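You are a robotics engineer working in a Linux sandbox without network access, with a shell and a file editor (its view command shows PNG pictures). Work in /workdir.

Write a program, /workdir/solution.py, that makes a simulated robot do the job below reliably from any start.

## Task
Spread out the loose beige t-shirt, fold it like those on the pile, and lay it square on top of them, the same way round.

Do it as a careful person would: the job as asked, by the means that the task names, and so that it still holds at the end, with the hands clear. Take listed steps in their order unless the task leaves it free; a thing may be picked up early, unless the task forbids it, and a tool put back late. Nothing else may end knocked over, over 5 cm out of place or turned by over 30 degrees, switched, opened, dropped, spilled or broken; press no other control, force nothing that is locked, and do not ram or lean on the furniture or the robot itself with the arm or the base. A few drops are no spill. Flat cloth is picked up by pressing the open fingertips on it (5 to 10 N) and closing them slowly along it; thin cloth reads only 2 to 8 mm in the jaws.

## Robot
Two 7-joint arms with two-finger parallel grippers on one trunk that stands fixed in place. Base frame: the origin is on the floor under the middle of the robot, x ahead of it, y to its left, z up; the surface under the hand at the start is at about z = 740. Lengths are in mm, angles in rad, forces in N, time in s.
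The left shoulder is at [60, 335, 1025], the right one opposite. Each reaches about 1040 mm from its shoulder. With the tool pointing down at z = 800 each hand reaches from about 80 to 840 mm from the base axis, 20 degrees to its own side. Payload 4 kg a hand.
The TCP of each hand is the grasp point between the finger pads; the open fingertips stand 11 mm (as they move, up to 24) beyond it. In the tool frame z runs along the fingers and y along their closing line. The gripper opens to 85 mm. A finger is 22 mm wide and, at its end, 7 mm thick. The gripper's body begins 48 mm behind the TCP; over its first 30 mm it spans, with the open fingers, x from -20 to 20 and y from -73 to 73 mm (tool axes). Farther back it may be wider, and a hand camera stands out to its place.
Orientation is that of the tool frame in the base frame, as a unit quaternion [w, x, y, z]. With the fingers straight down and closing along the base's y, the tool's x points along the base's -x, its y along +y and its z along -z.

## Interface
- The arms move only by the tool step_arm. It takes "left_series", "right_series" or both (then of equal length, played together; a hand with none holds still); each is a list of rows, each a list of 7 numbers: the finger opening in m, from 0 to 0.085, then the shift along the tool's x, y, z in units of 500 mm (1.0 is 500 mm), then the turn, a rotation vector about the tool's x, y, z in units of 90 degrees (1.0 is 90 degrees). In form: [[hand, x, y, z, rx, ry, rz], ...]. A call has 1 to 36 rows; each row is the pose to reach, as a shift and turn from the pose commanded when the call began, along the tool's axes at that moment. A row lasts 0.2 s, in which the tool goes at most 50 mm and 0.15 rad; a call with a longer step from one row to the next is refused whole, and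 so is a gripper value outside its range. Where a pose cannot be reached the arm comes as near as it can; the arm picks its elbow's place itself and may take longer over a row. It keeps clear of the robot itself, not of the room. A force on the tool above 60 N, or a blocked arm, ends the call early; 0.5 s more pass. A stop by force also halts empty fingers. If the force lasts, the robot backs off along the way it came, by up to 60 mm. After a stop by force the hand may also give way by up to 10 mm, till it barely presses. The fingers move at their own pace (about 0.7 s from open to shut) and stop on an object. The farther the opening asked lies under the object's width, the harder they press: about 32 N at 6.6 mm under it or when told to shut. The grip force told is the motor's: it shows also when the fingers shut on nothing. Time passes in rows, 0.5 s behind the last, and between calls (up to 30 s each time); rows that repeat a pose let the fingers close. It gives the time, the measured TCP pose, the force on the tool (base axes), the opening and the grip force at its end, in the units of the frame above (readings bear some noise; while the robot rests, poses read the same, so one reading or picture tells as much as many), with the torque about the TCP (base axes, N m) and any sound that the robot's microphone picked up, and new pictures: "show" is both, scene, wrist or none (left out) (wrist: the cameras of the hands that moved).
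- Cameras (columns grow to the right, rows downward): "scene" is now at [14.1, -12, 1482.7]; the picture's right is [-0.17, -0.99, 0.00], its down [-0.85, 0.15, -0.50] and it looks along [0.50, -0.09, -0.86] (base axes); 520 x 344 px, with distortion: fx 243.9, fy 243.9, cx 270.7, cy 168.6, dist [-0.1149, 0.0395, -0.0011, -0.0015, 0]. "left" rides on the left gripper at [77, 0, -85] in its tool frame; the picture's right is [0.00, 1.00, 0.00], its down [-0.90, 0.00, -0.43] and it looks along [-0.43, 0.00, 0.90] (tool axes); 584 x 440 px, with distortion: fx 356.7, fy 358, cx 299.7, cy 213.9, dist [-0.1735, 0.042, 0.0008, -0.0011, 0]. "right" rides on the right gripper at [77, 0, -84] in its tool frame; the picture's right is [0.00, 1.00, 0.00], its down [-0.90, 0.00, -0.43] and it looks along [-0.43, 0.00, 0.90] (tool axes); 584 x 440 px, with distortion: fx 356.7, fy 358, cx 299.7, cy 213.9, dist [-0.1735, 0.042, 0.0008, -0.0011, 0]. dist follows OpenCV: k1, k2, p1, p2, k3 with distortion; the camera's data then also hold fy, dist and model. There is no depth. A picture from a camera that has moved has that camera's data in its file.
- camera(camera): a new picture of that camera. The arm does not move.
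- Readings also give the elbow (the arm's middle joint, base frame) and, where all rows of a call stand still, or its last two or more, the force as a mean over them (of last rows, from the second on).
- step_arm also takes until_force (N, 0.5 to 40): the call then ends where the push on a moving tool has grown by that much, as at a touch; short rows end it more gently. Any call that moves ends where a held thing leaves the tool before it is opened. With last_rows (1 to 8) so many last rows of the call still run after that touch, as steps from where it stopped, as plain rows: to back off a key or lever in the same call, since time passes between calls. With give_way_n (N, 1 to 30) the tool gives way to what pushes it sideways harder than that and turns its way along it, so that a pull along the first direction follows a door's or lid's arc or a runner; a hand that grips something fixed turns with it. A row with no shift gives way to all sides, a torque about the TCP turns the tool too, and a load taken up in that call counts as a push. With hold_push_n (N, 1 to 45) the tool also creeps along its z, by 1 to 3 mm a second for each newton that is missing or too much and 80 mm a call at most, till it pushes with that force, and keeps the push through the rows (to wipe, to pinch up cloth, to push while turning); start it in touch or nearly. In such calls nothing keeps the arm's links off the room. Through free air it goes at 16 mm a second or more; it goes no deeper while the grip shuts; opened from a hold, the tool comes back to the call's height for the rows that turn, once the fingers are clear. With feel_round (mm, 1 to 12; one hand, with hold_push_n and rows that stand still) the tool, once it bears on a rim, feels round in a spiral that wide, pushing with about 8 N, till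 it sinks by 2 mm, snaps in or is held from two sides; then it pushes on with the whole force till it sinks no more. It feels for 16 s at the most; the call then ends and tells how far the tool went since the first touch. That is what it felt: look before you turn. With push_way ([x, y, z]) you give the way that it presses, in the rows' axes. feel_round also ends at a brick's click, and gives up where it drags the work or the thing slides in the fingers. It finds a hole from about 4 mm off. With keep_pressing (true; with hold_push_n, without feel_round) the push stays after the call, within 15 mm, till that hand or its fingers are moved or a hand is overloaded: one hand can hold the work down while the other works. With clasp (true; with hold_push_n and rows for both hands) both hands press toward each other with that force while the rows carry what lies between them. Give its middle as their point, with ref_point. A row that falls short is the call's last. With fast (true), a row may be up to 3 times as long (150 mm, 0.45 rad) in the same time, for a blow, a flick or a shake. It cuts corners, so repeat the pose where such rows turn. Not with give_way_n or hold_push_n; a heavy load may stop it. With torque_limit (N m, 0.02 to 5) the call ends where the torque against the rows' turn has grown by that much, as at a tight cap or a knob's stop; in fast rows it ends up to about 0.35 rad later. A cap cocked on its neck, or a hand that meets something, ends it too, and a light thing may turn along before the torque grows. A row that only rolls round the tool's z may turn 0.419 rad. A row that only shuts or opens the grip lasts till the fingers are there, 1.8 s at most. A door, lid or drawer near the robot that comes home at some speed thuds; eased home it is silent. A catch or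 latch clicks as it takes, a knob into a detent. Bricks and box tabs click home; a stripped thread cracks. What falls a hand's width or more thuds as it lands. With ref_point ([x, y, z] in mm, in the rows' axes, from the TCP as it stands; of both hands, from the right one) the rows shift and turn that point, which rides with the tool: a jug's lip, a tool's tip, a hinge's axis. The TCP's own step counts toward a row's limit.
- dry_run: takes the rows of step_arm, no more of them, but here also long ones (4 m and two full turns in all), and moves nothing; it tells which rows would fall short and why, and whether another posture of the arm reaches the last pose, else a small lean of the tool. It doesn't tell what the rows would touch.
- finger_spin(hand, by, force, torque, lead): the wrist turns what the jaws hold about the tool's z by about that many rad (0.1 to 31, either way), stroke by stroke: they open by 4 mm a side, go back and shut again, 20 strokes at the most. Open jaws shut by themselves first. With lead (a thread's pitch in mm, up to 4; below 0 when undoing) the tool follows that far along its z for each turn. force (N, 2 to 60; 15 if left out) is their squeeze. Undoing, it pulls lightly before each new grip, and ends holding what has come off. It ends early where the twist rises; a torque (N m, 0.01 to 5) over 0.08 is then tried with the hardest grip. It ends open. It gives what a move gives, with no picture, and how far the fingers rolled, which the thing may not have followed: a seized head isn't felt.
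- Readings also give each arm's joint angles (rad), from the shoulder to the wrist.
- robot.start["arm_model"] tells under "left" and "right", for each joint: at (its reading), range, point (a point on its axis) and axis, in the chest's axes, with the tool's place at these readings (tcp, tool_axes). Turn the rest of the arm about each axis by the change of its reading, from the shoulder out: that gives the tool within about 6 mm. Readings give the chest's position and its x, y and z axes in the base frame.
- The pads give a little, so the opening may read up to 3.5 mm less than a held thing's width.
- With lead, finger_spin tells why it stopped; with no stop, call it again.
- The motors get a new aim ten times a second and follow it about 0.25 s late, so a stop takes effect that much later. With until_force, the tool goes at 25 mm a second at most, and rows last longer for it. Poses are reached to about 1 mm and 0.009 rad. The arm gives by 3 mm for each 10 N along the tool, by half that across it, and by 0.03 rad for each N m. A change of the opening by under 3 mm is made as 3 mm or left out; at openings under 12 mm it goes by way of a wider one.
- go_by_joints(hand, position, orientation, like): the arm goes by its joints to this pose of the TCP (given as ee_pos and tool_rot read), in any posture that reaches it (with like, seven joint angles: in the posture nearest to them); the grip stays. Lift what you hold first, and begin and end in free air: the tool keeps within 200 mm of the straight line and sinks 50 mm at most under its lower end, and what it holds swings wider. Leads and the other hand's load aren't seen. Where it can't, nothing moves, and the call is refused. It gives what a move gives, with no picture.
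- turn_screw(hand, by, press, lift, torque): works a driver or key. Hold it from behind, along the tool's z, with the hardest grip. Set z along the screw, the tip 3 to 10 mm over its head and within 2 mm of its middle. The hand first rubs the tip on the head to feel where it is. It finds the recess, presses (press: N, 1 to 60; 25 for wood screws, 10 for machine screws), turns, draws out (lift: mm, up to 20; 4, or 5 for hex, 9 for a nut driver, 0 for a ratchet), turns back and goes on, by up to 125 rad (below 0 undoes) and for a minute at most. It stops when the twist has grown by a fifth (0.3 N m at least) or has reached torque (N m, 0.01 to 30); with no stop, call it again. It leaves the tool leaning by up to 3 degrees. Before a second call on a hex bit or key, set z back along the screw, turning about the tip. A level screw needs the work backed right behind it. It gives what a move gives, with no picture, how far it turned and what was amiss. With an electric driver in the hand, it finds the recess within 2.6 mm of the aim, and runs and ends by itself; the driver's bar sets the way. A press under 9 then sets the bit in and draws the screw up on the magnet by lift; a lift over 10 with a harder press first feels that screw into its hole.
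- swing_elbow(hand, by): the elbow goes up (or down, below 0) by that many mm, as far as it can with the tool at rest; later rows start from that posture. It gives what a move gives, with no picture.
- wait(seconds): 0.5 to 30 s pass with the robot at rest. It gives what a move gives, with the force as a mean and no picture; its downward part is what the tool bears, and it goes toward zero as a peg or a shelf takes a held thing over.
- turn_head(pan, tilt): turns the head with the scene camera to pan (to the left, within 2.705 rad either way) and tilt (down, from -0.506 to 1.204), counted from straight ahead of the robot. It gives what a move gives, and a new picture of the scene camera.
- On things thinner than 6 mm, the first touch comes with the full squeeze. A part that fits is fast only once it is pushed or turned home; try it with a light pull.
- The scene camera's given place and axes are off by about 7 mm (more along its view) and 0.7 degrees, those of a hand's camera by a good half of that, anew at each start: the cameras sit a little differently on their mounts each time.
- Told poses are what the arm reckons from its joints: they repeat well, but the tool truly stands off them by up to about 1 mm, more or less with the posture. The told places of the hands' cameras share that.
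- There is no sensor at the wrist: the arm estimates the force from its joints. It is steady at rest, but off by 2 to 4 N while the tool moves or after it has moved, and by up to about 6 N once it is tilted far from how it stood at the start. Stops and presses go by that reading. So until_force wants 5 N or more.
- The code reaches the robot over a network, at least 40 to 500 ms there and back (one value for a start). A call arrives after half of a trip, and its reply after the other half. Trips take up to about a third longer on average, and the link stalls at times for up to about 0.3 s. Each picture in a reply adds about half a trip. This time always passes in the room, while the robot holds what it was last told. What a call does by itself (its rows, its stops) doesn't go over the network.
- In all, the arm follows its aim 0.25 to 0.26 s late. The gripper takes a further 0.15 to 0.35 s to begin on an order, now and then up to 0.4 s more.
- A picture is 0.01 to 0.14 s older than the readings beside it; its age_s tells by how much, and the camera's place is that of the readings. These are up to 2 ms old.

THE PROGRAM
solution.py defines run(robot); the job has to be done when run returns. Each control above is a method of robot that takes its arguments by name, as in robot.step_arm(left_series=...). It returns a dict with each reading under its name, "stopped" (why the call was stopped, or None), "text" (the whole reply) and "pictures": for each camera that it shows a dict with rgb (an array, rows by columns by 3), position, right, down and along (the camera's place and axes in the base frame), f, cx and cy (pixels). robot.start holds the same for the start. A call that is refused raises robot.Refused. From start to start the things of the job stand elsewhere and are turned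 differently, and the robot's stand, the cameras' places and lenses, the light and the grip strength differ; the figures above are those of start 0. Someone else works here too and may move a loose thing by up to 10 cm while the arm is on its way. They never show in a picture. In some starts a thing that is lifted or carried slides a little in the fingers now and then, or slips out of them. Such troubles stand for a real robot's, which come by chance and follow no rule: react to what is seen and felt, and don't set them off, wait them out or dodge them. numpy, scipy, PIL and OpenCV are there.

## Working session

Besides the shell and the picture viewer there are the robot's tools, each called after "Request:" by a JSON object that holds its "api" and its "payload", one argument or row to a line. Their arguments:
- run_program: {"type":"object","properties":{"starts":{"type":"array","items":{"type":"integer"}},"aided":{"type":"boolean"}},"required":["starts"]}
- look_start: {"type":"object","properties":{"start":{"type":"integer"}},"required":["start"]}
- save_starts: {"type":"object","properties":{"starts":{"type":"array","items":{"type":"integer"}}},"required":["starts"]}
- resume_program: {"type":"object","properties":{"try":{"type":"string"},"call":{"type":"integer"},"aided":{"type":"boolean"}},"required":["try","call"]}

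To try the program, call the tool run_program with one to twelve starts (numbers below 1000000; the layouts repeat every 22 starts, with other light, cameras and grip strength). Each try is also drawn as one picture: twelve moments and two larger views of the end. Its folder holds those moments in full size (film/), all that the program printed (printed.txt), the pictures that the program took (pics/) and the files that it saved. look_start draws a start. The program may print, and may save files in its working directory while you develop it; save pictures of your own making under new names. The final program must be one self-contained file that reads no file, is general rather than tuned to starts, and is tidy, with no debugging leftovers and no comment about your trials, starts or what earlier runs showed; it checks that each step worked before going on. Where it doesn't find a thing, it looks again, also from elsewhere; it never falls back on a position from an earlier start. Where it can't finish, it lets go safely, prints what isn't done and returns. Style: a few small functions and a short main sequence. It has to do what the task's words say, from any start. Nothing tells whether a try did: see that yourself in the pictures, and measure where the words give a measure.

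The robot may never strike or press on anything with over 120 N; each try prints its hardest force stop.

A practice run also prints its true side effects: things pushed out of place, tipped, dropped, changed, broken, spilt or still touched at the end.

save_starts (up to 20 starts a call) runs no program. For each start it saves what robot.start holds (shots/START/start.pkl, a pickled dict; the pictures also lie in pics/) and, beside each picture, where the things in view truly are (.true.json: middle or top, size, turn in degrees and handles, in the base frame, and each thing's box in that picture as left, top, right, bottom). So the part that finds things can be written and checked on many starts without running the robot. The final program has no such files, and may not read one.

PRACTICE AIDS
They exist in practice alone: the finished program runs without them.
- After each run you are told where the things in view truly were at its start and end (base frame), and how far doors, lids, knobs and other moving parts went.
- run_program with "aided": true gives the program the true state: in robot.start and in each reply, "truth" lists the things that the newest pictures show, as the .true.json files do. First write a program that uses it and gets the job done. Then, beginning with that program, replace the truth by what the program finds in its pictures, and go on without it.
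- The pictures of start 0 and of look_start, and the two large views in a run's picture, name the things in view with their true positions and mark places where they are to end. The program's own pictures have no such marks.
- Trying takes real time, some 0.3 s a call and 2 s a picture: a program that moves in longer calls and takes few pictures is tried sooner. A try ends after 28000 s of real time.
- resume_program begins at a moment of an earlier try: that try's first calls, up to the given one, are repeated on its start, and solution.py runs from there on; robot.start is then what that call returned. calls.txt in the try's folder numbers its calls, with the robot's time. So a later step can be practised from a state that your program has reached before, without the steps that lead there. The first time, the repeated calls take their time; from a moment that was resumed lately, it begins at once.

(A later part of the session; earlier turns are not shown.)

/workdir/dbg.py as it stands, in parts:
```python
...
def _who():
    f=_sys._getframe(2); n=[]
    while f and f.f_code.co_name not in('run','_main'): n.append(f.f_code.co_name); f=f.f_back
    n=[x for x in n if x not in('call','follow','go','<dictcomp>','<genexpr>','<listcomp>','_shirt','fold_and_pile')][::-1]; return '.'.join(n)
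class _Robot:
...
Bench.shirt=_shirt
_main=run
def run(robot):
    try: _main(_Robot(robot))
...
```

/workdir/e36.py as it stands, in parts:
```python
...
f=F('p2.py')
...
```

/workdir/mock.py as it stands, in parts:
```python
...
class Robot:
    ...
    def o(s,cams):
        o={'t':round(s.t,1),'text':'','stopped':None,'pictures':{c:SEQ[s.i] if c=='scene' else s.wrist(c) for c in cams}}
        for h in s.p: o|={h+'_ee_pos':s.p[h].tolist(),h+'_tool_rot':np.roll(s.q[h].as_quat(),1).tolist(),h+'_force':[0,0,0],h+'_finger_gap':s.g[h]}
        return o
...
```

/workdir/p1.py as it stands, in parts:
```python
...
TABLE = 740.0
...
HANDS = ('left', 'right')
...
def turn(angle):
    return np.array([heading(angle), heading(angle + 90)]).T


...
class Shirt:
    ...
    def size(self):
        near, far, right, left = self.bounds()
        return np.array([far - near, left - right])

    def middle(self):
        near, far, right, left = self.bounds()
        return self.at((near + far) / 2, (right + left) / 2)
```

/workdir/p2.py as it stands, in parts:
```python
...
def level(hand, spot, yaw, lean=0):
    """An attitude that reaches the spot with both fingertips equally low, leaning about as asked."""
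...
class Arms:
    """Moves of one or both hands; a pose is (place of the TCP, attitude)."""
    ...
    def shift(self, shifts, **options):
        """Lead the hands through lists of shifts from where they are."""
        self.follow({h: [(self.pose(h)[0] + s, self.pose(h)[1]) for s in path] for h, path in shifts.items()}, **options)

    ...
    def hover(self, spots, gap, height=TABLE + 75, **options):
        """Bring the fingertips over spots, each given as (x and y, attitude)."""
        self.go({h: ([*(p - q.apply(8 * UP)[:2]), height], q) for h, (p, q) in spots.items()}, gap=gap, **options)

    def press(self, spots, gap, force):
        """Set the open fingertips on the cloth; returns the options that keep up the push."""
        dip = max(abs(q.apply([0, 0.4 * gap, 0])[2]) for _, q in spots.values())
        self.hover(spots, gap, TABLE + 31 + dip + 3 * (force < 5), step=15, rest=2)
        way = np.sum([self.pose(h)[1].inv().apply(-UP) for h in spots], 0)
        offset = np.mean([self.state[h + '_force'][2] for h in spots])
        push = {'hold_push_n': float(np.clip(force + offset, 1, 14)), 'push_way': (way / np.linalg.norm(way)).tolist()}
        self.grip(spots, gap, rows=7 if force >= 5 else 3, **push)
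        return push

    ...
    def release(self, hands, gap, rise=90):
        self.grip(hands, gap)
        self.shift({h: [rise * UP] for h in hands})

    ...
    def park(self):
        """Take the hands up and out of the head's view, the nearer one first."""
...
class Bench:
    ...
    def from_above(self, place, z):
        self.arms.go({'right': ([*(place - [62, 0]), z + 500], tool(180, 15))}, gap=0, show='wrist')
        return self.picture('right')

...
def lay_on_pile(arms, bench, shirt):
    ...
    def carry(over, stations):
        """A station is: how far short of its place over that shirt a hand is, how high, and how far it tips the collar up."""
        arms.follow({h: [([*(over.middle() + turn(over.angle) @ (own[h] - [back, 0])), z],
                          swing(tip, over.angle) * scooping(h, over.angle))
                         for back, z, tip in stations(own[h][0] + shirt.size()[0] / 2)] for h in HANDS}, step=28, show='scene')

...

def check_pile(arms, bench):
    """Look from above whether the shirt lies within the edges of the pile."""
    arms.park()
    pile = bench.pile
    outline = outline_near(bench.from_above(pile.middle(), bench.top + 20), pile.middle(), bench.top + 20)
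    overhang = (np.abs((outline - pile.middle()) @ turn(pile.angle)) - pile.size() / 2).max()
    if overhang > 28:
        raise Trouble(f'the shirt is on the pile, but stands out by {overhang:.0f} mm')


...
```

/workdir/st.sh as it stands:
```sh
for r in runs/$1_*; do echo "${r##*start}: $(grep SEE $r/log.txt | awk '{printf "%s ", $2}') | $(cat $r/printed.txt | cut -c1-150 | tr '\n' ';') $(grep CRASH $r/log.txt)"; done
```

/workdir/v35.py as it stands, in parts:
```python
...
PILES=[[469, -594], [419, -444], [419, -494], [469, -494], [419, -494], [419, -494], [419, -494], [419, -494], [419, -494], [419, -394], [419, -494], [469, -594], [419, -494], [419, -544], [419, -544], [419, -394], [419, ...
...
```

Request:
{"api": "resume_program", "payload": {
  "try": "037_start198",
  "call": 122,
  "aided": true
}}

```text
start 198: the program ran to its end; ended at 374 s after 24 calls; force stops 0; side effects: none; picture: runs/042_start198/film.png
truly, at the start (base frame, mm): beige t-shirt middle [467.0, -50.0, 745.0], its own corners (two of the hem, then the upper outer ends) [[486.0, 284.0, 748.0], [712.0, -157.0, 742.0], [431.0, -213.0, 752.0], [531.0, 272.0, 741.0]], the middle of its top edge [656.0, -93.0, 742.0], 54% lying open; folded beige t-shirt middle [469.0, -594.0, 769.0], turned -89.0 degrees; folded beige t-shirt middle [486.0, -589.0, 749.0], turned -91.0 degrees
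truly, at the end (base frame, mm): beige t-shirt middle [398.0, -596.0, 793.0], its own corners (two of the hem, then the upper outer ends) [[529.0, -510.0, 792.0], [509.0, -639.0, 798.0], [468.0, -553.0, 794.0], [482.0, -622.0, 791.0]], the middle of its top edge [540.0, -602.0, 786.0], 23% lying open; blue laundry tote middle [745.0, 450.0, 782.0], turned 0.0 degrees
```

```bash
cd /workdir; r=$(ls -t runs | head -1); echo $r; cut -c1-240 runs/$r/log.txt | sed 's/l:\[[^J]*J[^]]*\] //' | grep -v "park\|hover"; python v35.py 5 41 42
```

```text
042_start198
START 198 Fri Dec 25 02:22:32 2026
[8] tug.grip t=347.1 real=8 r:[399, -666, 812] F[0, -1, 5] g60.4 J[-0.8, 0.0, -0.0, 0.8] 
[9] tug.shift t=349.2 real=24 r:[322, -665, 810] F[4, 0, 4] g60.4 J[-0.9, 0.0, -0.0, 0.9] 
[10] tug.shift t=350.2 real=10 r:[319, -665, 879] F[0, 0, 0] g60.0 J[-0.9, 0.0, -0.0, 0.9] 
[14] tug.grip t=355.5 real=12 r:[399, -515, 809] F[0, -1, 5] g60.4 J[-0.5, -0.0, 0.0, 0.5] 
[15] tug.shift t=357.7 real=28 r:[322, -516, 807] F[5, -1, 6] g60.4 J[-0.6, -0.0, 0.0, 0.6] 
[16] tug.shift t=358.6 real=9 r:[319, -514, 874] F[0, 0, 1] g60.0 J[-0.6, -0.0, 0.0, 0.6] 
[17] look.from_above t=361.2 real=5 r:[408, -590, 1284] F[-1, -1, 0] g0.0 J[-0.7, 0.1, -0.2, 0.7] 
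RES 198 long80 near l/r   38    8 neck  -58 y  -16 len  337 height  41 hem  45  45 near y [ 104. -143.]
[21] tug.grip t=367.8 real=11 r:[400, -590, 810] F[0, -1, 5] g60.0 J[-0.6, 0.0, -0.0, 0.7] 
[22] tug.shift t=370.0 real=24 r:[320, -589, 805] F[2, 0, 2] g60.0 J[-0.8, 0.0, -0.0, 0.8] 
[23] tug.shift t=370.9 real=8 r:[319, -590, 875] F[0, 0, 0] g60.0 J[-0.8, 0.0, 0.0, 0.8] 
[24] look.from_above t=373.7 real=7 r:[408, -589, 1284] F[-1, 0, 2] g0.0 J[-0.8, 0.0, -0.2, 0.7] 
RES 198 +mid80 near l/r   36   16 neck  -94 y   -8 len  304 height  68 hem  11  31 near y [ 104. -141.]
```

View /workdir/pics/s.png

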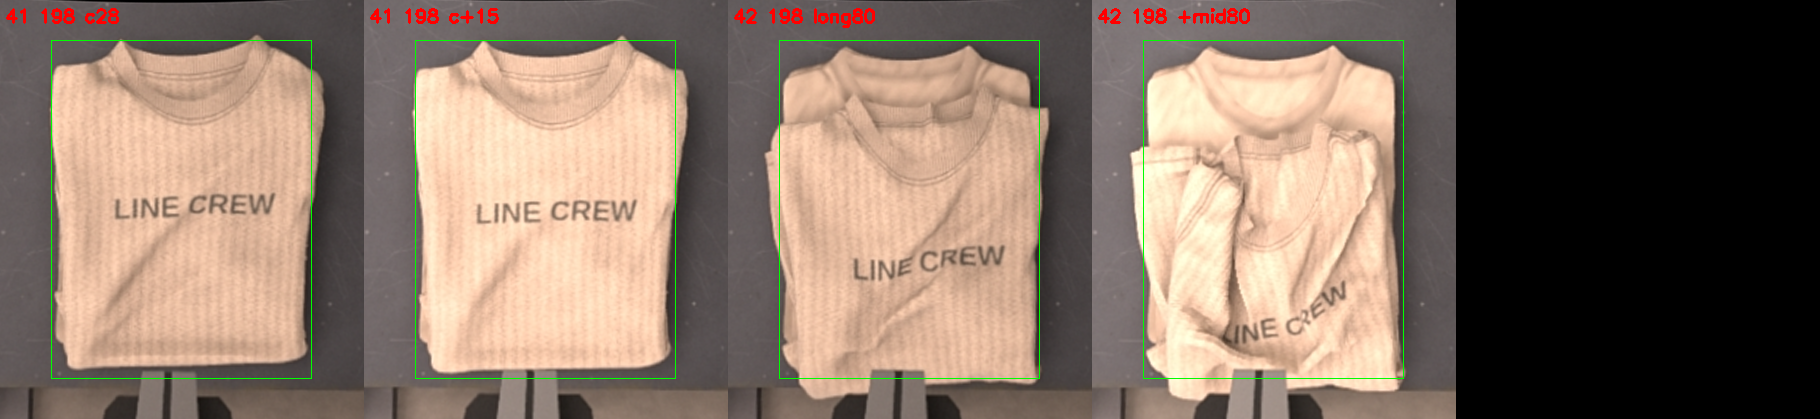

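```bash
cd /workdir && cat ed.py && python - <<'E'
s=open('p2.py').read()
def rep(a,b):
    global s
    assert s.count(a)==1,(a,s.count(a)); s=s.replace(a,b)
rep("def press(self, spots, gap, force):","def press(self, spots, gap, force, surface=TABLE):")
rep("self.hover(spots, gap, TABLE + 31 + dip","self.hover(spots, gap, surface + 31 + dip")
rep("for h in HANDS}, step=28, show='scene')","for h in HANDS}, step=28)")
rep('''def check_pile(arms, bench):
    """Look from above whether the shirt lies within the edges of the pile."""
    arms.park()
''','''def smooth_out(arms, bench):
    """Tug the shirt's near corners toward the robot, to take out the slack that carrying it has left."""
    arms.park()
    pile = bench.pile
    for side in (-1, 1):
        spot = pile.middle() + turn(pile.angle) @ [58 - pile.size()[0] / 2, 72 * side]
        spots = {'right': (spot, level('right', spot, 180 + pile.angle))}
        arms.hover(spots, 60, bench.top + 110)
        push = arms.press(spots, 60, 6, bench.top + 20)
        arms.shift({'right': [[*(turn(pile.angle) @ [-23, 4 * side]), 0]]}, step=6, **push)
        arms.release(['right'], 65, 70)


def check_pile(arms, bench):
    """Look from above whether the shirt lies within the edges of the pile."""
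''')
rep("        check_pile(arms, bench)\n","        smooth_out(arms, bench)\n        check_pile(arms, bench)\n")
open('p2.py','w').write(s)
d=open('dbg.py').read()
d=d.replace("_main=run\n","""_ofollow=Arms.follow
def _follow(a,paths,**o):
    if _sys._getframe(1).f_code.co_name=='carry': o['show']='scene'
    _ofollow(a,paths,**o)
Arms.follow=_follow
_osm=smooth_out
def smooth_out(arms,bench):
    arms.park(); bench.from_above(bench.pile.middle(), bench.top+20); _PICS[-1]['tag']='end'; _osm(arms,bench)
_main=run
""").replace("'_shirt','fold_and_pile'","'_shirt','_follow','fold_and_pile'")
open('dbg.py','w').write(d)
E
cat p1.py p2.py dbg.py > solution.py; cat mock.py | head -60; python mock.py 2>&1 | tail -5; tail -22 /tmp/m/log.txt | cut -c1-200
```

```text
class F:
    def __init__(s,n): s.n=n; s.s=open(n).read()
    def rep(s,a,b):
        assert s.s.count(a)==1,(s.s.count(a),a); s.s=s.s.replace(a,b); open(s.n,'w').write(s.s)
    def between(s,a,b,new): i=s.s.index(a); s.rep(s.s[i:s.s.index(b,i)],new)
# kinematic stand-in: checks row limits and python errors; draws its pictures from logged scene pictures
import pickle,sys,os,numpy as np,cv2
from scipy.spatial.transform import Rotation as R
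import lib
ld=lambda r:[l for l in pickle.load(open(f'/workdir/runs/{r}/log.pkl','rb')) if l['pictures']]
A=ld('016_start5'); B=ld('018_start5'); sc=lambda L,t,i=0:[l for l in L if l['tag']==t and 'scene' in l['pictures']][i]['pictures']['scene']
SEQ=[sc(A,'head')]*3+[sc(A,'dragged'),sc(A,'sleeve'),sc(A,'unfolded'),sc(A,'spread'),sc(A,'folded'),sc(A,'folded',1),sc(B,'half'),sc(B,'end')]
W=[l for l in A if 'right' in l['pictures']][0]['pictures']['right']
class Robot:
    class Refused(Exception): pass
    def __init__(s):
        s.p={'left':np.array([524,146,994.]),'right':np.array([464,-282,1026.])}; s.q={h:R.from_quat([0,1,0,0]) for h in s.p}; s.g={h:85 for h in s.p}; s.i=-1; s.t=0; s.start=s.o([])
    def wrist(s,h):
        q=s.q[h]; P=dict(W,position=s.p[h]+q.apply([77,0,-85]),right=q.apply([0,1,0]),down=q.apply([-.903,0,-.43]),along=q.apply([-.43,0,.903]),dist=[0]*5)
        v,u=np.mgrid[:440,:584]; d=((u-P['cx'])/P['f'])[...,None]*P['right']+((v-P['cy'])/P['fy'])[...,None]*P['down']+P['along']
        z=768 if s.p[h][1]<-300 else 746; X=P['position']+d*((z-P['position'][2])/np.minimum(d[...,2:],-.01)); S=SEQ[s.i]; a,b=lib.project(S,X)
        return dict(P,rgb=cv2.remap(S['rgb'],a.astype('f4'),b.astype('f4'),cv2.INTER_LINEAR))
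    def o(s,cams):
        o={'t':round(s.t,1),'text':'','stopped':None,'pictures':{c:SEQ[s.i] if c=='scene' else s.wrist(c) for c in cams}}
        for h in s.p: o|={h+'_ee_pos':s.p[h].tolist(),h+'_tool_rot':np.roll(s.q[h].as_quat(),1).tolist(),h+'_force':[0,0,0],h+'_finger_gap':s.g[h]}
        return o
    def step_arm(s,show='none',**kw):
        import json; json.dumps(kw); H=[h for h in s.p if h+'_series' in kw]; assert len({len(kw[h+'_series']) for h in H})==1
        for h in H:
            rows=np.array(kw[h+'_series'],float); assert 1<=len(rows)<=36 and (rows[:,0]>=0).all() and (rows[:,0]<=.085).all()
            X=np.vstack([[0,0,0],rows[:,1:4]*500]); Q=R.from_rotvec(np.vstack([[0,0,0],rows[:,4:]*np.pi/2]))
            assert np.linalg.norm(np.diff(X,axis=0),axis=1).max()<=50 and (Q[:-1].inv()*Q[1:]).magnitude().max()<=.15,('long row',h)
            s.p[h]=s.p[h]+s.q[h].apply(X[-1]); s.q[h]=s.q[h]*Q[-1]; s.g[h]=rows[-1,0]*1000 or (4 if 'hold_push_n' in kw or s.g[h]==4 else 0)
        s.t+=.2*len(rows)+.6
        return s.o({'none':[],'scene':['scene'],'wrist':H,'both':['scene']+H}[show])
    def go_by_joints(s,hand,position,orientation,like): s.p[hand]=np.array(position); s.q[hand]=R.from_quat(np.roll(orientation,-1)); return s.o([])
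    def turn_head(s,pan,tilt): s.i=min(s.i+1,len(SEQ)-1); return s.o(['scene'])
    def camera(s,camera): return {'pictures':s.o([camera])['pictures']}
os.makedirs('/tmp/m',exist_ok=True); os.chdir('/tmp/m'); sys.path.insert(0,'/workdir')
import solution; solution.run(Robot())
[140] smooth_out.park t=229.8 real=0 l:[560, 480, 1120] F[0, 0, 0] g30.0 J[0, 0, 0, 0] r:[560, -480, 1120] F[0, 0, 0] g30.0 J[0, 0, 0, 0] 
[141] smooth_out.park.unfurl t=229.8 real=0 l:[560, 480, 1120] F[0, 0, 0] g30.0 J[0, 0, 0, 0] r:[560, -480, 1120] F[0, 0, 0] g30.0 J[0, 0, 0, 0] 
[142] smooth_out.from_above t=231.6 real=0 l:[560, 480, 1120] F[0, 0, 0] g30.0 J[0, 0, 0, 0] r:[362, -497, 1288] F[0, 0, 0] g0 J[0, 0, 0, 0] 
[143] smooth_out.smooth_out.park t=233.6 real=0 l:[560, 480, 1120] F[0, 0, 0] g30.0 J[0, 0, 0, 0] r:[560, -480, 1120] F[0, 0, 0] g0 J[0, 0, 0, 0] 
[144] smooth_out.smooth_out.park.unfurl t=233.6 real=0 l:[560, 480, 1120] F[0, 0, 0] g30.0 J[0, 0, 0, 0] r:[560, -480, 1120] F[0, 0, 0] g0 J[0, 0, 0, 0] 
[145] smooth_out.smooth_out.hover t=236.0 real=0 l:[560, 480, 1120] F[0, 0, 0] g30.0 J[0, 0, 0, 0] r:[303, -569, 878] F[0, 0, 0] g60.0 J[0, 0, 0, 0] 
[146] smooth_out.smooth_out.press.hover t=237.8 real=0 l:[560, 480, 1120] F[0, 0, 0] g30.0 J[0, 0, 0, 0] r:[303, -569, 819] F[0, 0, 0] g60.0 J[0, 0, 0, 0] 
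[147] smooth_out.smooth_out.press.grip t=239.8 real=0 l:[560, 480, 1120] F[0, 0, 0] g30.0 J[0, 0, 0, 0] r:[303, -569, 819] F[0, 0, 0] g60.0 J[0, 0, 0, 0] 
[148] smooth_out.smooth_out.shift t=241.2 real=0 l:[560, 480, 1120] F[0, 0, 0] g30.0 J[0, 0, 0, 0] r:[280, -573, 819] F[0, 0, 0] g60.0 J[0, 0, 0, 0] 
[149] smooth_out.smooth_out.release.grip t=242.0 real=0 l:[560, 480, 1120] F[0, 0, 0] g30.0 J[0, 0, 0, 0] r:[280, -573, 819] F[0, 0, 0] g65.0 J[0, 0, 0, 0] 
[150] smooth_out.smooth_out.release.shift t=243.0 real=0 l:[560, 480, 1120] F[0, 0, 0] g30.0 J[0, 0, 0, 0] r:[280, -573, 889] F[0, 0, 0] g65.0 J[0, 0, 0, 0] 
[151] smooth_out.smooth_out.hover t=244.4 real=0 l:[560, 480, 1120] F[0, 0, 0] g30.0 J[0, 0, 0, 0] r:[304, -425, 878] F[0, 0, 0] g60.0 J[0, 0, 0, 0] 
[152] smooth_out.smooth_out.press.hover t=246.2 real=0 l:[560, 480, 1120] F[0, 0, 0] g30.0 J[0, 0, 0, 0] r:[304, -425, 819] F[0, 0, 0] g60.0 J[0, 0, 0, 0] 
[153] smooth_out.smooth_out.press.grip t=248.2 real=0 l:[560, 480, 1120] F[0, 0, 0] g30.0 J[0, 0, 0, 0] r:[304, -425, 819] F[0, 0, 0] g60.0 J[0, 0, 0, 0] 
[154] smooth_out.smooth_out.shift t=249.6 real=0 l:[560, 480, 1120] F[0, 0, 0] g30.0 J[0, 0, 0, 0] r:[281, -421, 819] F[0, 0, 0] g60.0 J[0, 0, 0, 0] 
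[155] smooth_out.smooth_out.release.grip t=250.4 real=0 l:[560, 480, 1120] F[0, 0, 0] g30.0 J[0, 0, 0, 0] r:[281, -421, 819] F[0, 0, 0] g65.0 J[0, 0, 0, 0] 
[156] smooth_out.smooth_out.release.shift t=251.4 real=0 l:[560, 480, 1120] F[0, 0, 0] g30.0 J[0, 0, 0, 0] r:[281, -421, 889] F[0, 0, 0] g65.0 J[0, 0, 0, 0] 
[157] check_pile.from_above t=254.0 real=0 l:[560, 480, 1120] F[0, 0, 0] g30.0 J[0, 0, 0, 0] r:[362, -497, 1288] F[0, 0, 0] g0 J[0, 0, 0, 0] 
[158] let_go.release.grip t=254.8 real=0 l:[560, 480, 1120] F[0, 0, 0] g30.0 J[0, 0, 0, 0] r:[362, -497, 1288] F[0, 0, 0] g40.0 J[0, 0, 0, 0] 
[159] let_go.release.shift t=255.8 real=0 l:[560, 480, 1120] F[0, 0, 0] g30.0 J[0, 0, 0, 0] r:[362, -497, 1348] F[0, 0, 0] g40.0 J[0, 0, 0, 0] 
[160] let_go.park t=258.0 real=0 l:[560, 480, 1120] F[0, 0, 0] g30.0 J[0, 0, 0, 0] r:[560, -480, 1120] F[0, 0, 0] g40.0 J[0, 0, 0, 0] 
[161] let_go.park.unfurl t=258.0 real=0 l:[560, 480, 1120] F[0, 0, 0] g30.0 J[0, 0, 0, 0] r:[560, -480, 1120] F[0, 0, 0] g40.0 J[0, 0, 0, 0] 
```

Request:
{"api": "run_program", "payload": {
  "starts": [198,199,204,205,206,207,208,209,210,211,212,213],
  "aided": true
}}

```text
start 198: the program ran to its end; ended at 377 s after 146 calls; force stops 0; side effects: none; picture: runs/043_start198/film.png
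truly, at the start (base frame, mm): beige t-shirt middle [467.0, -50.0, 745.0], its own corners (two of the hem, then the upper outer ends) [[486.0, 284.0, 748.0], [712.0, -157.0, 742.0], [431.0, -213.0, 752.0], [531.0, 272.0, 741.0]], the middle of its top edge [656.0, -93.0, 742.0], 54% lying open; folded beige t-shirt middle [469.0, -594.0, 769.0], turned -89.0 degrees; folded beige t-shirt middle [486.0, -589.0, 749.0], turned -91.0 degrees
truly, at the end (base frame, mm): beige t-shirt middle [460.0, -601.0, 793.0], its own corners (two of the hem, then the upper outer ends) [[569.0, -533.0, 781.0], [579.0, -663.0, 787.0], [541.0, -539.0, 804.0], [533.0, -654.0, 798.0]], the middle of its top edge [632.0, -595.0, 781.0], 28% lying open; folded beige t-shirt middle [469.0, -594.0, 769.0], turned -89.0 degrees; folded beige t-shirt middle [486.0, -589.0, 749.0], turned -91.0 degrees; blue laundry tote middle [745.0, 450.0, 782.0], turned 0.0 degrees

start 199: the program ran to its end; ended at 380 s after 145 calls; force stops 0; side effects: none; picture: runs/043_start199/film.png
truly, at the start (base frame, mm): beige t-shirt middle [452.0, 79.0, 745.0], its own corners (two of the hem, then the upper outer ends) [[456.0, 414.0, 748.0], [702.0, -18.0, 742.0], [423.0, -85.0, 752.0], [502.0, 403.0, 741.0]], the middle of its top edge [643.0, 45.0, 742.0], 54% lying open; folded beige t-shirt middle [419.0, -444.0, 769.0], turned -89.0 degrees; folded beige t-shirt middle [436.0, -439.0, 749.0], turned -91.0 degrees; blue laundry tote middle [695.0, 600.0, 782.0], turned 0.0 degrees
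truly, at the end (base frame, mm): beige t-shirt middle [405.0, -442.0, 792.0], its own corners (two of the hem, then the upper outer ends) [[524.0, -382.0, 790.0], [526.0, -500.0, 791.0], [499.0, -395.0, 790.0], [476.0, -495.0, 794.0]], the middle of its top edge [575.0, -453.0, 781.0], 28% lying open; folded beige t-shirt middle [418.0, -444.0, 769.0], turned -89.0 degrees; folded beige t-shirt middle [436.0, -439.0, 749.0], turned -91.0 degrees; blue laundry tote middle [695.0, 600.0, 782.0], turned 0.0 degrees

start 204: the program ran to its end; ended at 382 s after 145 calls; force stops 0; side effects: none; picture: runs/043_start204/film.png
truly, at the start (base frame, mm): beige t-shirt middle [465.0, 42.0, 745.0], its own corners (two of the hem, then the upper outer ends) [[479.0, 376.0, 748.0], [712.0, -62.0, 742.0], [432.0, -122.0, 752.0], [524.0, 364.0, 741.0]], the middle of its top edge [655.0, 2.0, 742.0], 54% lying open; folded beige t-shirt middle [419.0, -494.0, 769.0], turned -89.0 degrees; folded beige t-shirt middle [436.0, -489.0, 749.0], turned -91.0 degrees; blue laundry tote middle [695.0, 550.0, 782.0], turned 0.0 degrees
truly, at the end (base frame, mm): beige t-shirt middle [407.0, -494.0, 793.0], its own corners (two of the hem, then the upper outer ends) [[534.0, -430.0, 786.0], [517.0, -535.0, 792.0], [492.0, -435.0, 805.0], [492.0, -553.0, 796.0]], the middle of its top edge [579.0, -479.0, 781.0], 28% lying open; folded beige t-shirt middle [418.0, -494.0, 769.0], turned -89.0 degrees; blue laundry tote middle [695.0, 550.0, 782.0], turned 0.0 degrees; folded beige t-shirt middle [436.0, -489.0, 749.0], turned -91.0 degrees

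start 205: the program ran to its end; ended at 350 s after 145 calls; force stops 0; side effects: none; picture: runs/043_start205/film.png
truly, at the start (base frame, mm): beige t-shirt middle [485.0, 54.0, 745.0], its own corners (two of the hem, then the upper outer ends) [[532.0, 385.0, 748.0], [721.0, -74.0, 742.0], [436.0, -106.0, 752.0], [576.0, 369.0, 741.0]], the middle of its top edge [670.0, -5.0, 742.0], 54% lying open; folded beige t-shirt middle [419.0, -494.0, 769.0], turned -89.0 degrees; folded beige t-shirt middle [436.0, -489.0, 749.0], turned -91.0 degrees
truly, at the end (base frame, mm): beige t-shirt middle [414.0, -494.0, 793.0], its own corners (two of the hem, then the upper outer ends) [[535.0, -423.0, 787.0], [524.0, -539.0, 795.0], [500.0, -433.0, 797.0], [491.0, -545.0, 799.0]], the middle of its top edge [573.0, -484.0, 782.0], 28% lying open; folded beige t-shirt middle [419.0, -494.0, 769.0], turned -89.0 degrees; blue laundry tote middle [695.0, 550.0, 782.0], turned 0.0 degrees; folded beige t-shirt middle [436.0, -489.0, 749.0], turned -91.0 degrees

start 206: the program ran to its end; ended at 411 s after 145 calls; force stops 0; side effects: none; picture: runs/043_start206/film.png
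truly, at the start (base frame, mm): beige t-shirt middle [439.0, 9.0, 745.0], its own corners (two of the hem, then the upper outer ends) [[472.0, 342.0, 748.0], [680.0, -109.0, 742.0], [396.0, -153.0, 752.0], [517.0, 327.0, 741.0]], the middle of its top edge [626.0, -42.0, 742.0], 54% lying open; folded beige t-shirt middle [419.0, -494.0, 769.0], turned -89.0 degrees; folded beige t-shirt middle [436.0, -489.0, 749.0], turned -91.0 degrees
truly, at the end (base frame, mm): beige t-shirt middle [409.0, -494.0, 793.0], its own corners (two of the hem, then the upper outer ends) [[527.0, -457.0, 796.0], [514.0, -535.0, 796.0], [495.0, -431.0, 802.0], [475.0, -530.0, 802.0]], the middle of its top edge [579.0, -493.0, 781.0], 28% lying open; folded beige t-shirt middle [418.0, -494.0, 769.0], turned -89.0 degrees; blue laundry tote middle [695.0, 550.0, 782.0], turned 0.0 degrees; folded beige t-shirt middle [436.0, -489.0, 749.0], turned -91.0 degrees

start 207: the program ran to its end; ended at 426 s after 145 calls; force stops 0; side effects: none; picture: runs/043_start207/film.png
truly, at the start (base frame, mm): beige t-shirt middle [461.0, 156.0, 745.0], its own corners (two of the hem, then the upper outer ends) [[478.0, 490.0, 748.0], [707.0, 50.0, 742.0], [426.0, -7.0, 752.0], [523.0, 478.0, 741.0]], the middle of its top edge [650.0, 114.0, 742.0], 54% lying open; folded beige t-shirt middle [419.0, -394.0, 769.0], turned -89.0 degrees; folded beige t-shirt middle [436.0, -389.0, 749.0], turned -91.0 degrees; blue laundry tote middle [695.0, 650.0, 782.0], turned 0.0 degrees
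truly, at the end (base frame, mm): beige t-shirt middle [409.0, -392.0, 792.0], its own corners (two of the hem, then the upper outer ends) [[531.0, -336.0, 790.0], [529.0, -453.0, 793.0], [482.0, -343.0, 788.0], [483.0, -453.0, 796.0]], the middle of its top edge [581.0, -380.0, 781.0], 28% lying open; folded beige t-shirt middle [418.0, -394.0, 769.0], turned -89.0 degrees; folded beige t-shirt middle [436.0, -389.0, 749.0], turned -91.0 degrees; blue laundry tote middle [695.0, 650.0, 782.0], turned 0.0 degrees

start 208: the program ran to its end; ended at 416 s after 145 calls; force stops 0; side effects: none; picture: runs/043_start208/film.png
truly, at the start (base frame, mm): beige t-shirt middle [464.0, 48.0, 745.0], its own corners (two of the hem, then the upper outer ends) [[535.0, 375.0, 748.0], [689.0, -97.0, 742.0], [402.0, -107.0, 752.0], [578.0, 356.0, 741.0]], the middle of its top edge [644.0, -24.0, 742.0], 54% lying open
truly, at the end (base frame, mm): beige t-shirt middle [406.0, -494.0, 793.0], its own corners (two of the hem, then the upper outer ends) [[513.0, -421.0, 791.0], [517.0, -531.0, 795.0], [499.0, -438.0, 805.0], [475.0, -561.0, 795.0]], the middle of its top edge [572.0, -483.0, 781.0], 27% lying open; folded beige t-shirt middle [419.0, -494.0, 769.0], turned -89.0 degrees; blue laundry tote middle [695.0, 550.0, 782.0], turned 0.0 degrees; folded beige t-shirt middle [436.0, -489.0, 749.0], turned -91.0 degrees

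start 209: the program ran to its end; ended at 391 s after 146 calls; force stops 0; side effects: none; picture: runs/043_start209/film.png
truly, at the start (base frame, mm): beige t-shirt middle [466.0, -101.0, 745.0], its own corners (two of the hem, then the upper outer ends) [[487.0, 233.0, 748.0], [711.0, -210.0, 742.0], [429.0, -264.0, 752.0], [532.0, 220.0, 741.0]], the middle of its top edge [655.0, -145.0, 742.0], 54% lying open; folded beige t-shirt middle [469.0, -594.0, 769.0], turned -89.0 degrees; folded beige t-shirt middle [486.0, -589.0, 749.0], turned -91.0 degrees
truly, at the end (base frame, mm): beige t-shirt middle [458.0, -597.0, 793.0], its own corners (two of the hem, then the upper outer ends) [[582.0, -525.0, 790.0], [573.0, -637.0, 788.0], [553.0, -550.0, 799.0], [545.0, -645.0, 789.0]], the middle of its top edge [628.0, -595.0, 781.0], 28% lying open; folded beige t-shirt middle [469.0, -594.0, 769.0], turned -89.0 degrees; folded beige t-shirt middle [486.0, -589.0, 749.0], turned -91.0 degrees; blue laundry tote middle [745.0, 450.0, 782.0], turned 0.0 degrees

start 210: the program ran to its end; ended at 355 s after 145 calls; force stops 0; side effects: none; picture: runs/043_start210/film.png
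truly, at the start (base frame, mm): beige t-shirt middle [475.0, 16.0, 745.0], its own corners (two of the hem, then the upper outer ends) [[498.0, 350.0, 748.0], [719.0, -95.0, 742.0], [436.0, -146.0, 752.0], [543.0, 337.0, 741.0]], the middle of its top edge [663.0, -29.0, 742.0], 54% lying open; folded beige t-shirt middle [419.0, -494.0, 769.0], turned -89.0 degrees; folded beige t-shirt middle [436.0, -489.0, 749.0], turned -91.0 degrees
truly, at the end (base frame, mm): beige t-shirt middle [403.0, -495.0, 793.0], its own corners (two of the hem, then the upper outer ends) [[522.0, -392.0, 781.0], [528.0, -538.0, 789.0], [497.0, -474.0, 806.0], [477.0, -533.0, 796.0]], the middle of its top edge [578.0, -490.0, 781.0], 29% lying open; folded beige t-shirt middle [419.0, -494.0, 769.0], turned -89.0 degrees; blue laundry tote middle [695.0, 550.0, 782.0], turned 0.0 degrees; folded beige t-shirt middle [436.0, -489.0, 749.0], turned -91.0 degrees

start 211: the program ran to its end; ended at 382 s after 145 calls; force stops 0; side effects: none; picture: runs/043_start211/film.png
truly, at the start (base frame, mm): beige t-shirt middle [508.0, -30.0, 745.0], its own corners (two of the hem, then the upper outer ends) [[510.0, 305.0, 748.0], [758.0, -125.0, 742.0], [480.0, -194.0, 752.0], [556.0, 295.0, 741.0]], the middle of its top edge [699.0, -63.0, 742.0], 54% lying open; folded beige t-shirt middle [419.0, -544.0, 769.0], turned -89.0 degrees; folded beige t-shirt middle [436.0, -539.0, 749.0], turned -91.0 degrees
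truly, at the end (base frame, mm): beige t-shirt middle [411.0, -539.0, 792.0], its own corners (two of the hem, then the upper outer ends) [[539.0, -473.0, 785.0], [522.0, -595.0, 794.0], [495.0, -490.0, 792.0], [474.0, -598.0, 794.0]], the middle of its top edge [586.0, -518.0, 781.0], 29% lying open; blue laundry tote middle [695.0, 500.0, 782.0], turned 0.0 degrees; folded beige t-shirt middle [419.0, -544.0, 769.0], turned -89.0 degrees; folded beige t-shirt middle [436.0, -539.0, 749.0], turned -91.0 degrees

start 212: the program ran to its end; ended at 391 s after 145 calls; force stops 0; side effects: none; picture: runs/043_start212/film.png
truly, at the start (base frame, mm): beige t-shirt middle [476.0, -42.0, 745.0], its own corners (two of the hem, then the upper outer ends) [[471.0, 292.0, 748.0], [728.0, -133.0, 742.0], [451.0, -207.0, 752.0], [517.0, 283.0, 741.0]], the middle of its top edge [667.0, -72.0, 742.0], 54% lying open; folded beige t-shirt middle [419.0, -544.0, 769.0], turned -89.0 degrees; folded beige t-shirt middle [436.0, -539.0, 749.0], turned -91.0 degrees
truly, at the end (base frame, mm): beige t-shirt middle [408.0, -547.0, 792.0], its own corners (two of the hem, then the upper outer ends) [[528.0, -463.0, 786.0], [524.0, -584.0, 788.0], [492.0, -476.0, 792.0], [474.0, -601.0, 792.0]], the middle of its top edge [585.0, -546.0, 781.0], 28% lying open; blue laundry tote middle [695.0, 500.0, 782.0], turned 0.0 degrees; folded beige t-shirt middle [419.0, -544.0, 769.0], turned -89.0 degrees; folded beige t-shirt middle [436.0, -539.0, 749.0], turned -91.0 degrees

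start 213: the program ran to its end; ended at 381 s after 145 calls; force stops 0; side effects: none; picture: runs/043_start213/film.png
truly, at the start (base frame, mm): beige t-shirt middle [480.0, 132.0, 745.0], its own corners (two of the hem, then the upper outer ends) [[422.0, 461.0, 748.0], [744.0, 83.0, 742.0], [483.0, -35.0, 752.0], [469.0, 459.0, 741.0]], the middle of its top edge [674.0, 134.0, 742.0], 54% lying open; folded beige t-shirt middle [419.0, -394.0, 769.0], turned -89.0 degrees; folded beige t-shirt middle [436.0, -389.0, 749.0], turned -91.0 degrees; blue laundry tote middle [695.0, 650.0, 782.0], turned 0.0 degrees
truly, at the end (base frame, mm): beige t-shirt middle [406.0, -393.0, 791.0], its own corners (two of the hem, then the upper outer ends) [[526.0, -331.0, 790.0], [512.0, -436.0, 795.0], [504.0, -351.0, 790.0], [477.0, -448.0, 800.0]], the middle of its top edge [579.0, -381.0, 781.0], 29% lying open; folded beige t-shirt middle [418.0, -394.0, 769.0], turned -89.0 degrees; folded beige t-shirt middle [436.0, -389.0, 749.0], turned -91.0 degrees; blue laundry tote middle [695.0, 650.0, 782.0], turned 0.0 degrees
```

```bash
cd /workdir; sh st.sh 043 2>&1 | tail -14; cat > v36.py <<'E'
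# aided: before and after the smoothing
import pickle,sys,glob,numpy as np
from v35p import PILES
for run in sys.argv[1:]:
  A=[]
  for r in sorted(glob.glob(f'runs/{int(run):03d}_*'),key=lambda s:int(s.split('start')[-1])):
    k=int(r.split('start')[-1]); L=pickle.load(open(r+'/log.pkl','rb')); c=np.array(PILES[k%22],float); v=[]
    for tag in('end','check_pile.from_above'):
        b=[t for t in [l for l in L if l['tag']==tag][-1]['truth'] if 'own_corners' in t][0]
        C=np.array(b['corners']); n=C[np.argsort(C[:,0])[:2]]; n=n[np.argsort(-n[:,1])]; f=C[np.argsort(C[:,0])[2:]]; f=f[np.argsort(-f[:,1])]
        v+=[*(c[0]-186-n[:,0]),b['neck'][0]-c[0]-165,b['neck'][1]-c[1],b['neck'][0]+21-n[:,0].mean(),b['top_z']-779,*(n[:,1]-c[1]),*(f[:,1]-c[1])]
    A.append(v); f='near %3.0f %3.0f neck %3.0f y %3.0f len %3.0f h %2.0f ny %3.0f %4.0f fy %3.0f %4.0f'
    print(k,(f+'  >>  '+f)%tuple(v))
  print('med',(f+'  >>  '+f)%tuple(np.median(A,0)))
E
grep -h "^PILES" v32.py > v35p.py; python v36.py 43; python v35.py 6 43; grep -h "smooth_out.smooth_out.\(shift\|press.grip\)" runs/043_*/log.txt | sed 's/l:\[[^J]*J[^]]*\] //' | cut -c1-110 | head -24
```

```text
198: heaped heaped hem flat flat left strip folded  |  
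199: heaped heaped hem flat flat right strip folded  |  
204: heaped heaped hem flat flat left strip folded  |  
205: heaped heaped hem flat flat left strip folded  |  
206: heaped heaped hem flat flat left strip folded  |  
207: heaped heaped hem flat flat right strip folded  |  
208: heaped heaped hem flat flat left strip folded  |  
209: heaped heaped hem flat flat left strip folded  |  
210: heaped heaped hem flat flat left strip folded  |  
211: heaped heaped hem flat flat left strip folded  |  
212: heaped heaped hem flat flat left strip folded  |  
213: heaped heaped hem flat flat right strip folded  |  
198 near -19 -24 neck   0 y   2 len 350 h 46 ny 117 -141 fy 131 -150  >>  near  -4 -21 neck  -2 y  -1 len 358 h 43 ny 114 -142 fy 133 -145
199 near -18 -12 neck -10 y  -7 len 347 h 50 ny 130 -119 fy 149 -140  >>  near -12   0 neck  -9 y  -9 len 357 h 48 ny 138 -118 fy 149 -140
204 near  -5 -25 neck  -3 y  13 len 354 h 44 ny 112 -137 fy 149 -119  >>  near   1 -17 neck  -5 y  15 len 359 h 40 ny 116 -139 fy 147 -134
205 near -17 -25 neck -17 y   8 len 334 h 46 ny 122 -133 fy 142 -130  >>  near -12 -20 neck -11 y  10 len 345 h 43 ny 122 -134 fy 144 -139
206 near -24  -9 neck   2 y  -1 len 358 h 46 ny 131 -120 fy 140 -144  >>  near -17  -4 neck  -5 y   1 len 356 h 39 ny 132 -123 fy 144 -140
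207 near -13 -27 neck  -1 y  14 len 351 h 46 ny 131 -129 fy 138 -129  >>  near  -8 -25 neck  -3 y  14 len 352 h 42 ny 132 -130 fy 141 -140
208 near -14 -14 neck  -2 y   8 len 356 h 48 ny 116 -126 fy 140 -135  >>  near  -6  -7 neck -12 y  11 len 354 h 43 ny 118 -128 fy 143 -132
209 near -11 -21 neck   0 y   0 len 356 h 46 ny 117 -132 fy 140 -137  >>  near  -3 -15 neck  -6 y  -1 len 357 h 37 ny 122 -133 fy 142 -131
210 near -10 -26 neck   0 y   2 len 354 h 46 ny 122 -142 fy 154 -143  >>  near   0 -22 neck  -6 y   4 len 355 h 42 ny 121 -142 fy 159 -140
211 near -10 -38 neck   6 y  25 len 354 h 54 ny 128 -133 fy 157 -115  >>  near  -7 -20 neck   2 y  26 len 360 h 41 ny 131 -130 fy 160 -123
212 near  -7 -25 neck   5 y  -5 len 361 h 47 ny 109 -136 fy 141 -135  >>  near  -1 -21 neck   1 y  -2 len 362 h 42 ny 113 -142 fy 144 -132
213 near -11 -18 neck  -4 y  10 len 354 h 47 ny 121 -128 fy 142 -143  >>  near  -7 -12 neck  -5 y  13 len 358 h 37 ny 125 -129 fy 147 -150
med near -12 -24 neck  -0 y   5 len 354 h 46 ny 122 -132 fy 142 -136  >>  near  -6 -18 neck  -5 y   7 len 357 h 42 ny 122 -132 fy 144 -140
[132] smooth_out.smooth_out.press.grip t=356.4 real=19 r:[348, -663, 809] F[-1, 0, 7] g60.4 J[-0.8, 0.1, -0.0,
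[133] smooth_out.smooth_out.shift t=357.8 real=16 r:[327, -666, 806] F[3, 1, 5] g60.4 J[-0.9, 0.0, -0.0, 1.0] 
[138] smooth_out.smooth_out.press.grip t=365.3 real=18 r:[348, -518, 807] F[1, 0, 4] g60.4 J[-0.6, 0.0, -0.0, 
[139] smooth_out.smooth_out.shift t=366.7 real=18 r:[326, -514, 804] F[3, -2, 3] g60.4 J[-0.6, 0.0, -0.0, 0.6]
[131] smooth_out.smooth_out.press.grip t=354.9 real=23 r:[300, -515, 809] F[0, 1, 4] g60.7 J[-0.6, 0.0, -0.0, 
[132] smooth_out.smooth_out.shift t=356.4 real=23 r:[279, -520, 806] F[5, 3, 4] g61.0 J[-0.7, 0.0, -0.0, 0.8] 
[137] smooth_out.smooth_out.press.grip t=366.3 real=16 r:[299, -370, 810] F[0, 1, 4] g60.3 J[-0.2, -0.1, 0.1, 
[138] smooth_out.smooth_out.shift t=367.8 real=15 r:[276, -368, 808] F[4, 0, 0] g59.9 J[-0.2, -0.0, 0.1, 0.1] 
[131] smooth_out.smooth_out.press.grip t=358.7 real=21 r:[300, -567, 812] F[-1, -1, 3] g60.0 J[-0.7, 0.1, -0.1
[132] smooth_out.smooth_out.shift t=360.1 real=21 r:[279, -572, 809] F[3, 0, 4] g60.0 J[-0.8, 0.0, -0.1, 0.9] 
[137] smooth_out.smooth_out.press.grip t=367.6 real=16 r:[299, -423, 811] F[1, 0, 3] g60.0 J[-0.4, -0.0, 0.1, 
[138] smooth_out.smooth_out.shift t=369.1 real=14 r:[277, -419, 808] F[3, 0, 3] g60.0 J[-0.4, -0.0, 0.1, 0.3] 
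[131] smooth_out.smooth_out.press.grip t=326.3 real=29 r:[300, -565, 810] F[-1, 0, 4] g60.8 J[-0.7, 0.1, -0.0,
[132] smooth_out.smooth_out.shift t=327.7 real=22 r:[277, -569, 808] F[1, 2, 1] g60.8 J[-0.8, 0.1, -0.0, 0.9] 
[137] smooth_out.smooth_out.press.grip t=334.8 real=21 r:[300, -420, 811] F[0, 0, 5] g59.9 J[-0.4, -0.0, 0.1, 
[138] smooth_out.smooth_out.shift t=336.1 real=20 r:[278, -417, 810] F[2, 0, 4] g59.9 J[-0.4, -0.0, 0.1, 0.3] 
[131] smooth_out.smooth_out.press.grip t=382.2 real=22 r:[301, -564, 810] F[-2, -2, 5] g60.4 J[-0.7, 0.1, -0.0
[132] smooth_out.smooth_out.shift t=383.9 real=19 r:[280, -569, 809] F[3, -2, 3] g60.4 J[-0.8, 0.1, -0.0, 0.9]
[137] smooth_out.smooth_out.press.grip t=394.2 real=13 r:[300, -420, 810] F[1, -1, 5] g60.4 J[-0.3, -0.0, 0.1,
[138] smooth_out.smooth_out.shift t=395.8 real=11 r:[278, -416, 808] F[3, -2, 2] g60.4 J[-0.4, -0.0, 0.1, 0.3]
[131] smooth_out.smooth_out.press.grip t=397.5 real=16 r:[299, -467, 812] F[0, 0, 4] g60.5 J[-0.5, 0.0, -0.0, 
[132] smooth_out.smooth_out.shift t=399.3 real=12 r:[276, -471, 810] F[2, 1, 3] g60.5 J[-0.6, 0.0, -0.0, 0.6] 
[137] smooth_out.smooth_out.press.grip t=408.6 real=11 r:[298, -324, 812] F[0, 1, 4] g60.8 J[-0.1, -0.1, 0.1, 
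[138] smooth_out.smooth_out.shift t=410.4 real=14 r:[275, -320, 809] F[2, 1, 4] g60.8 J[-0.1, -0.1, 0.1, -0.1]
```

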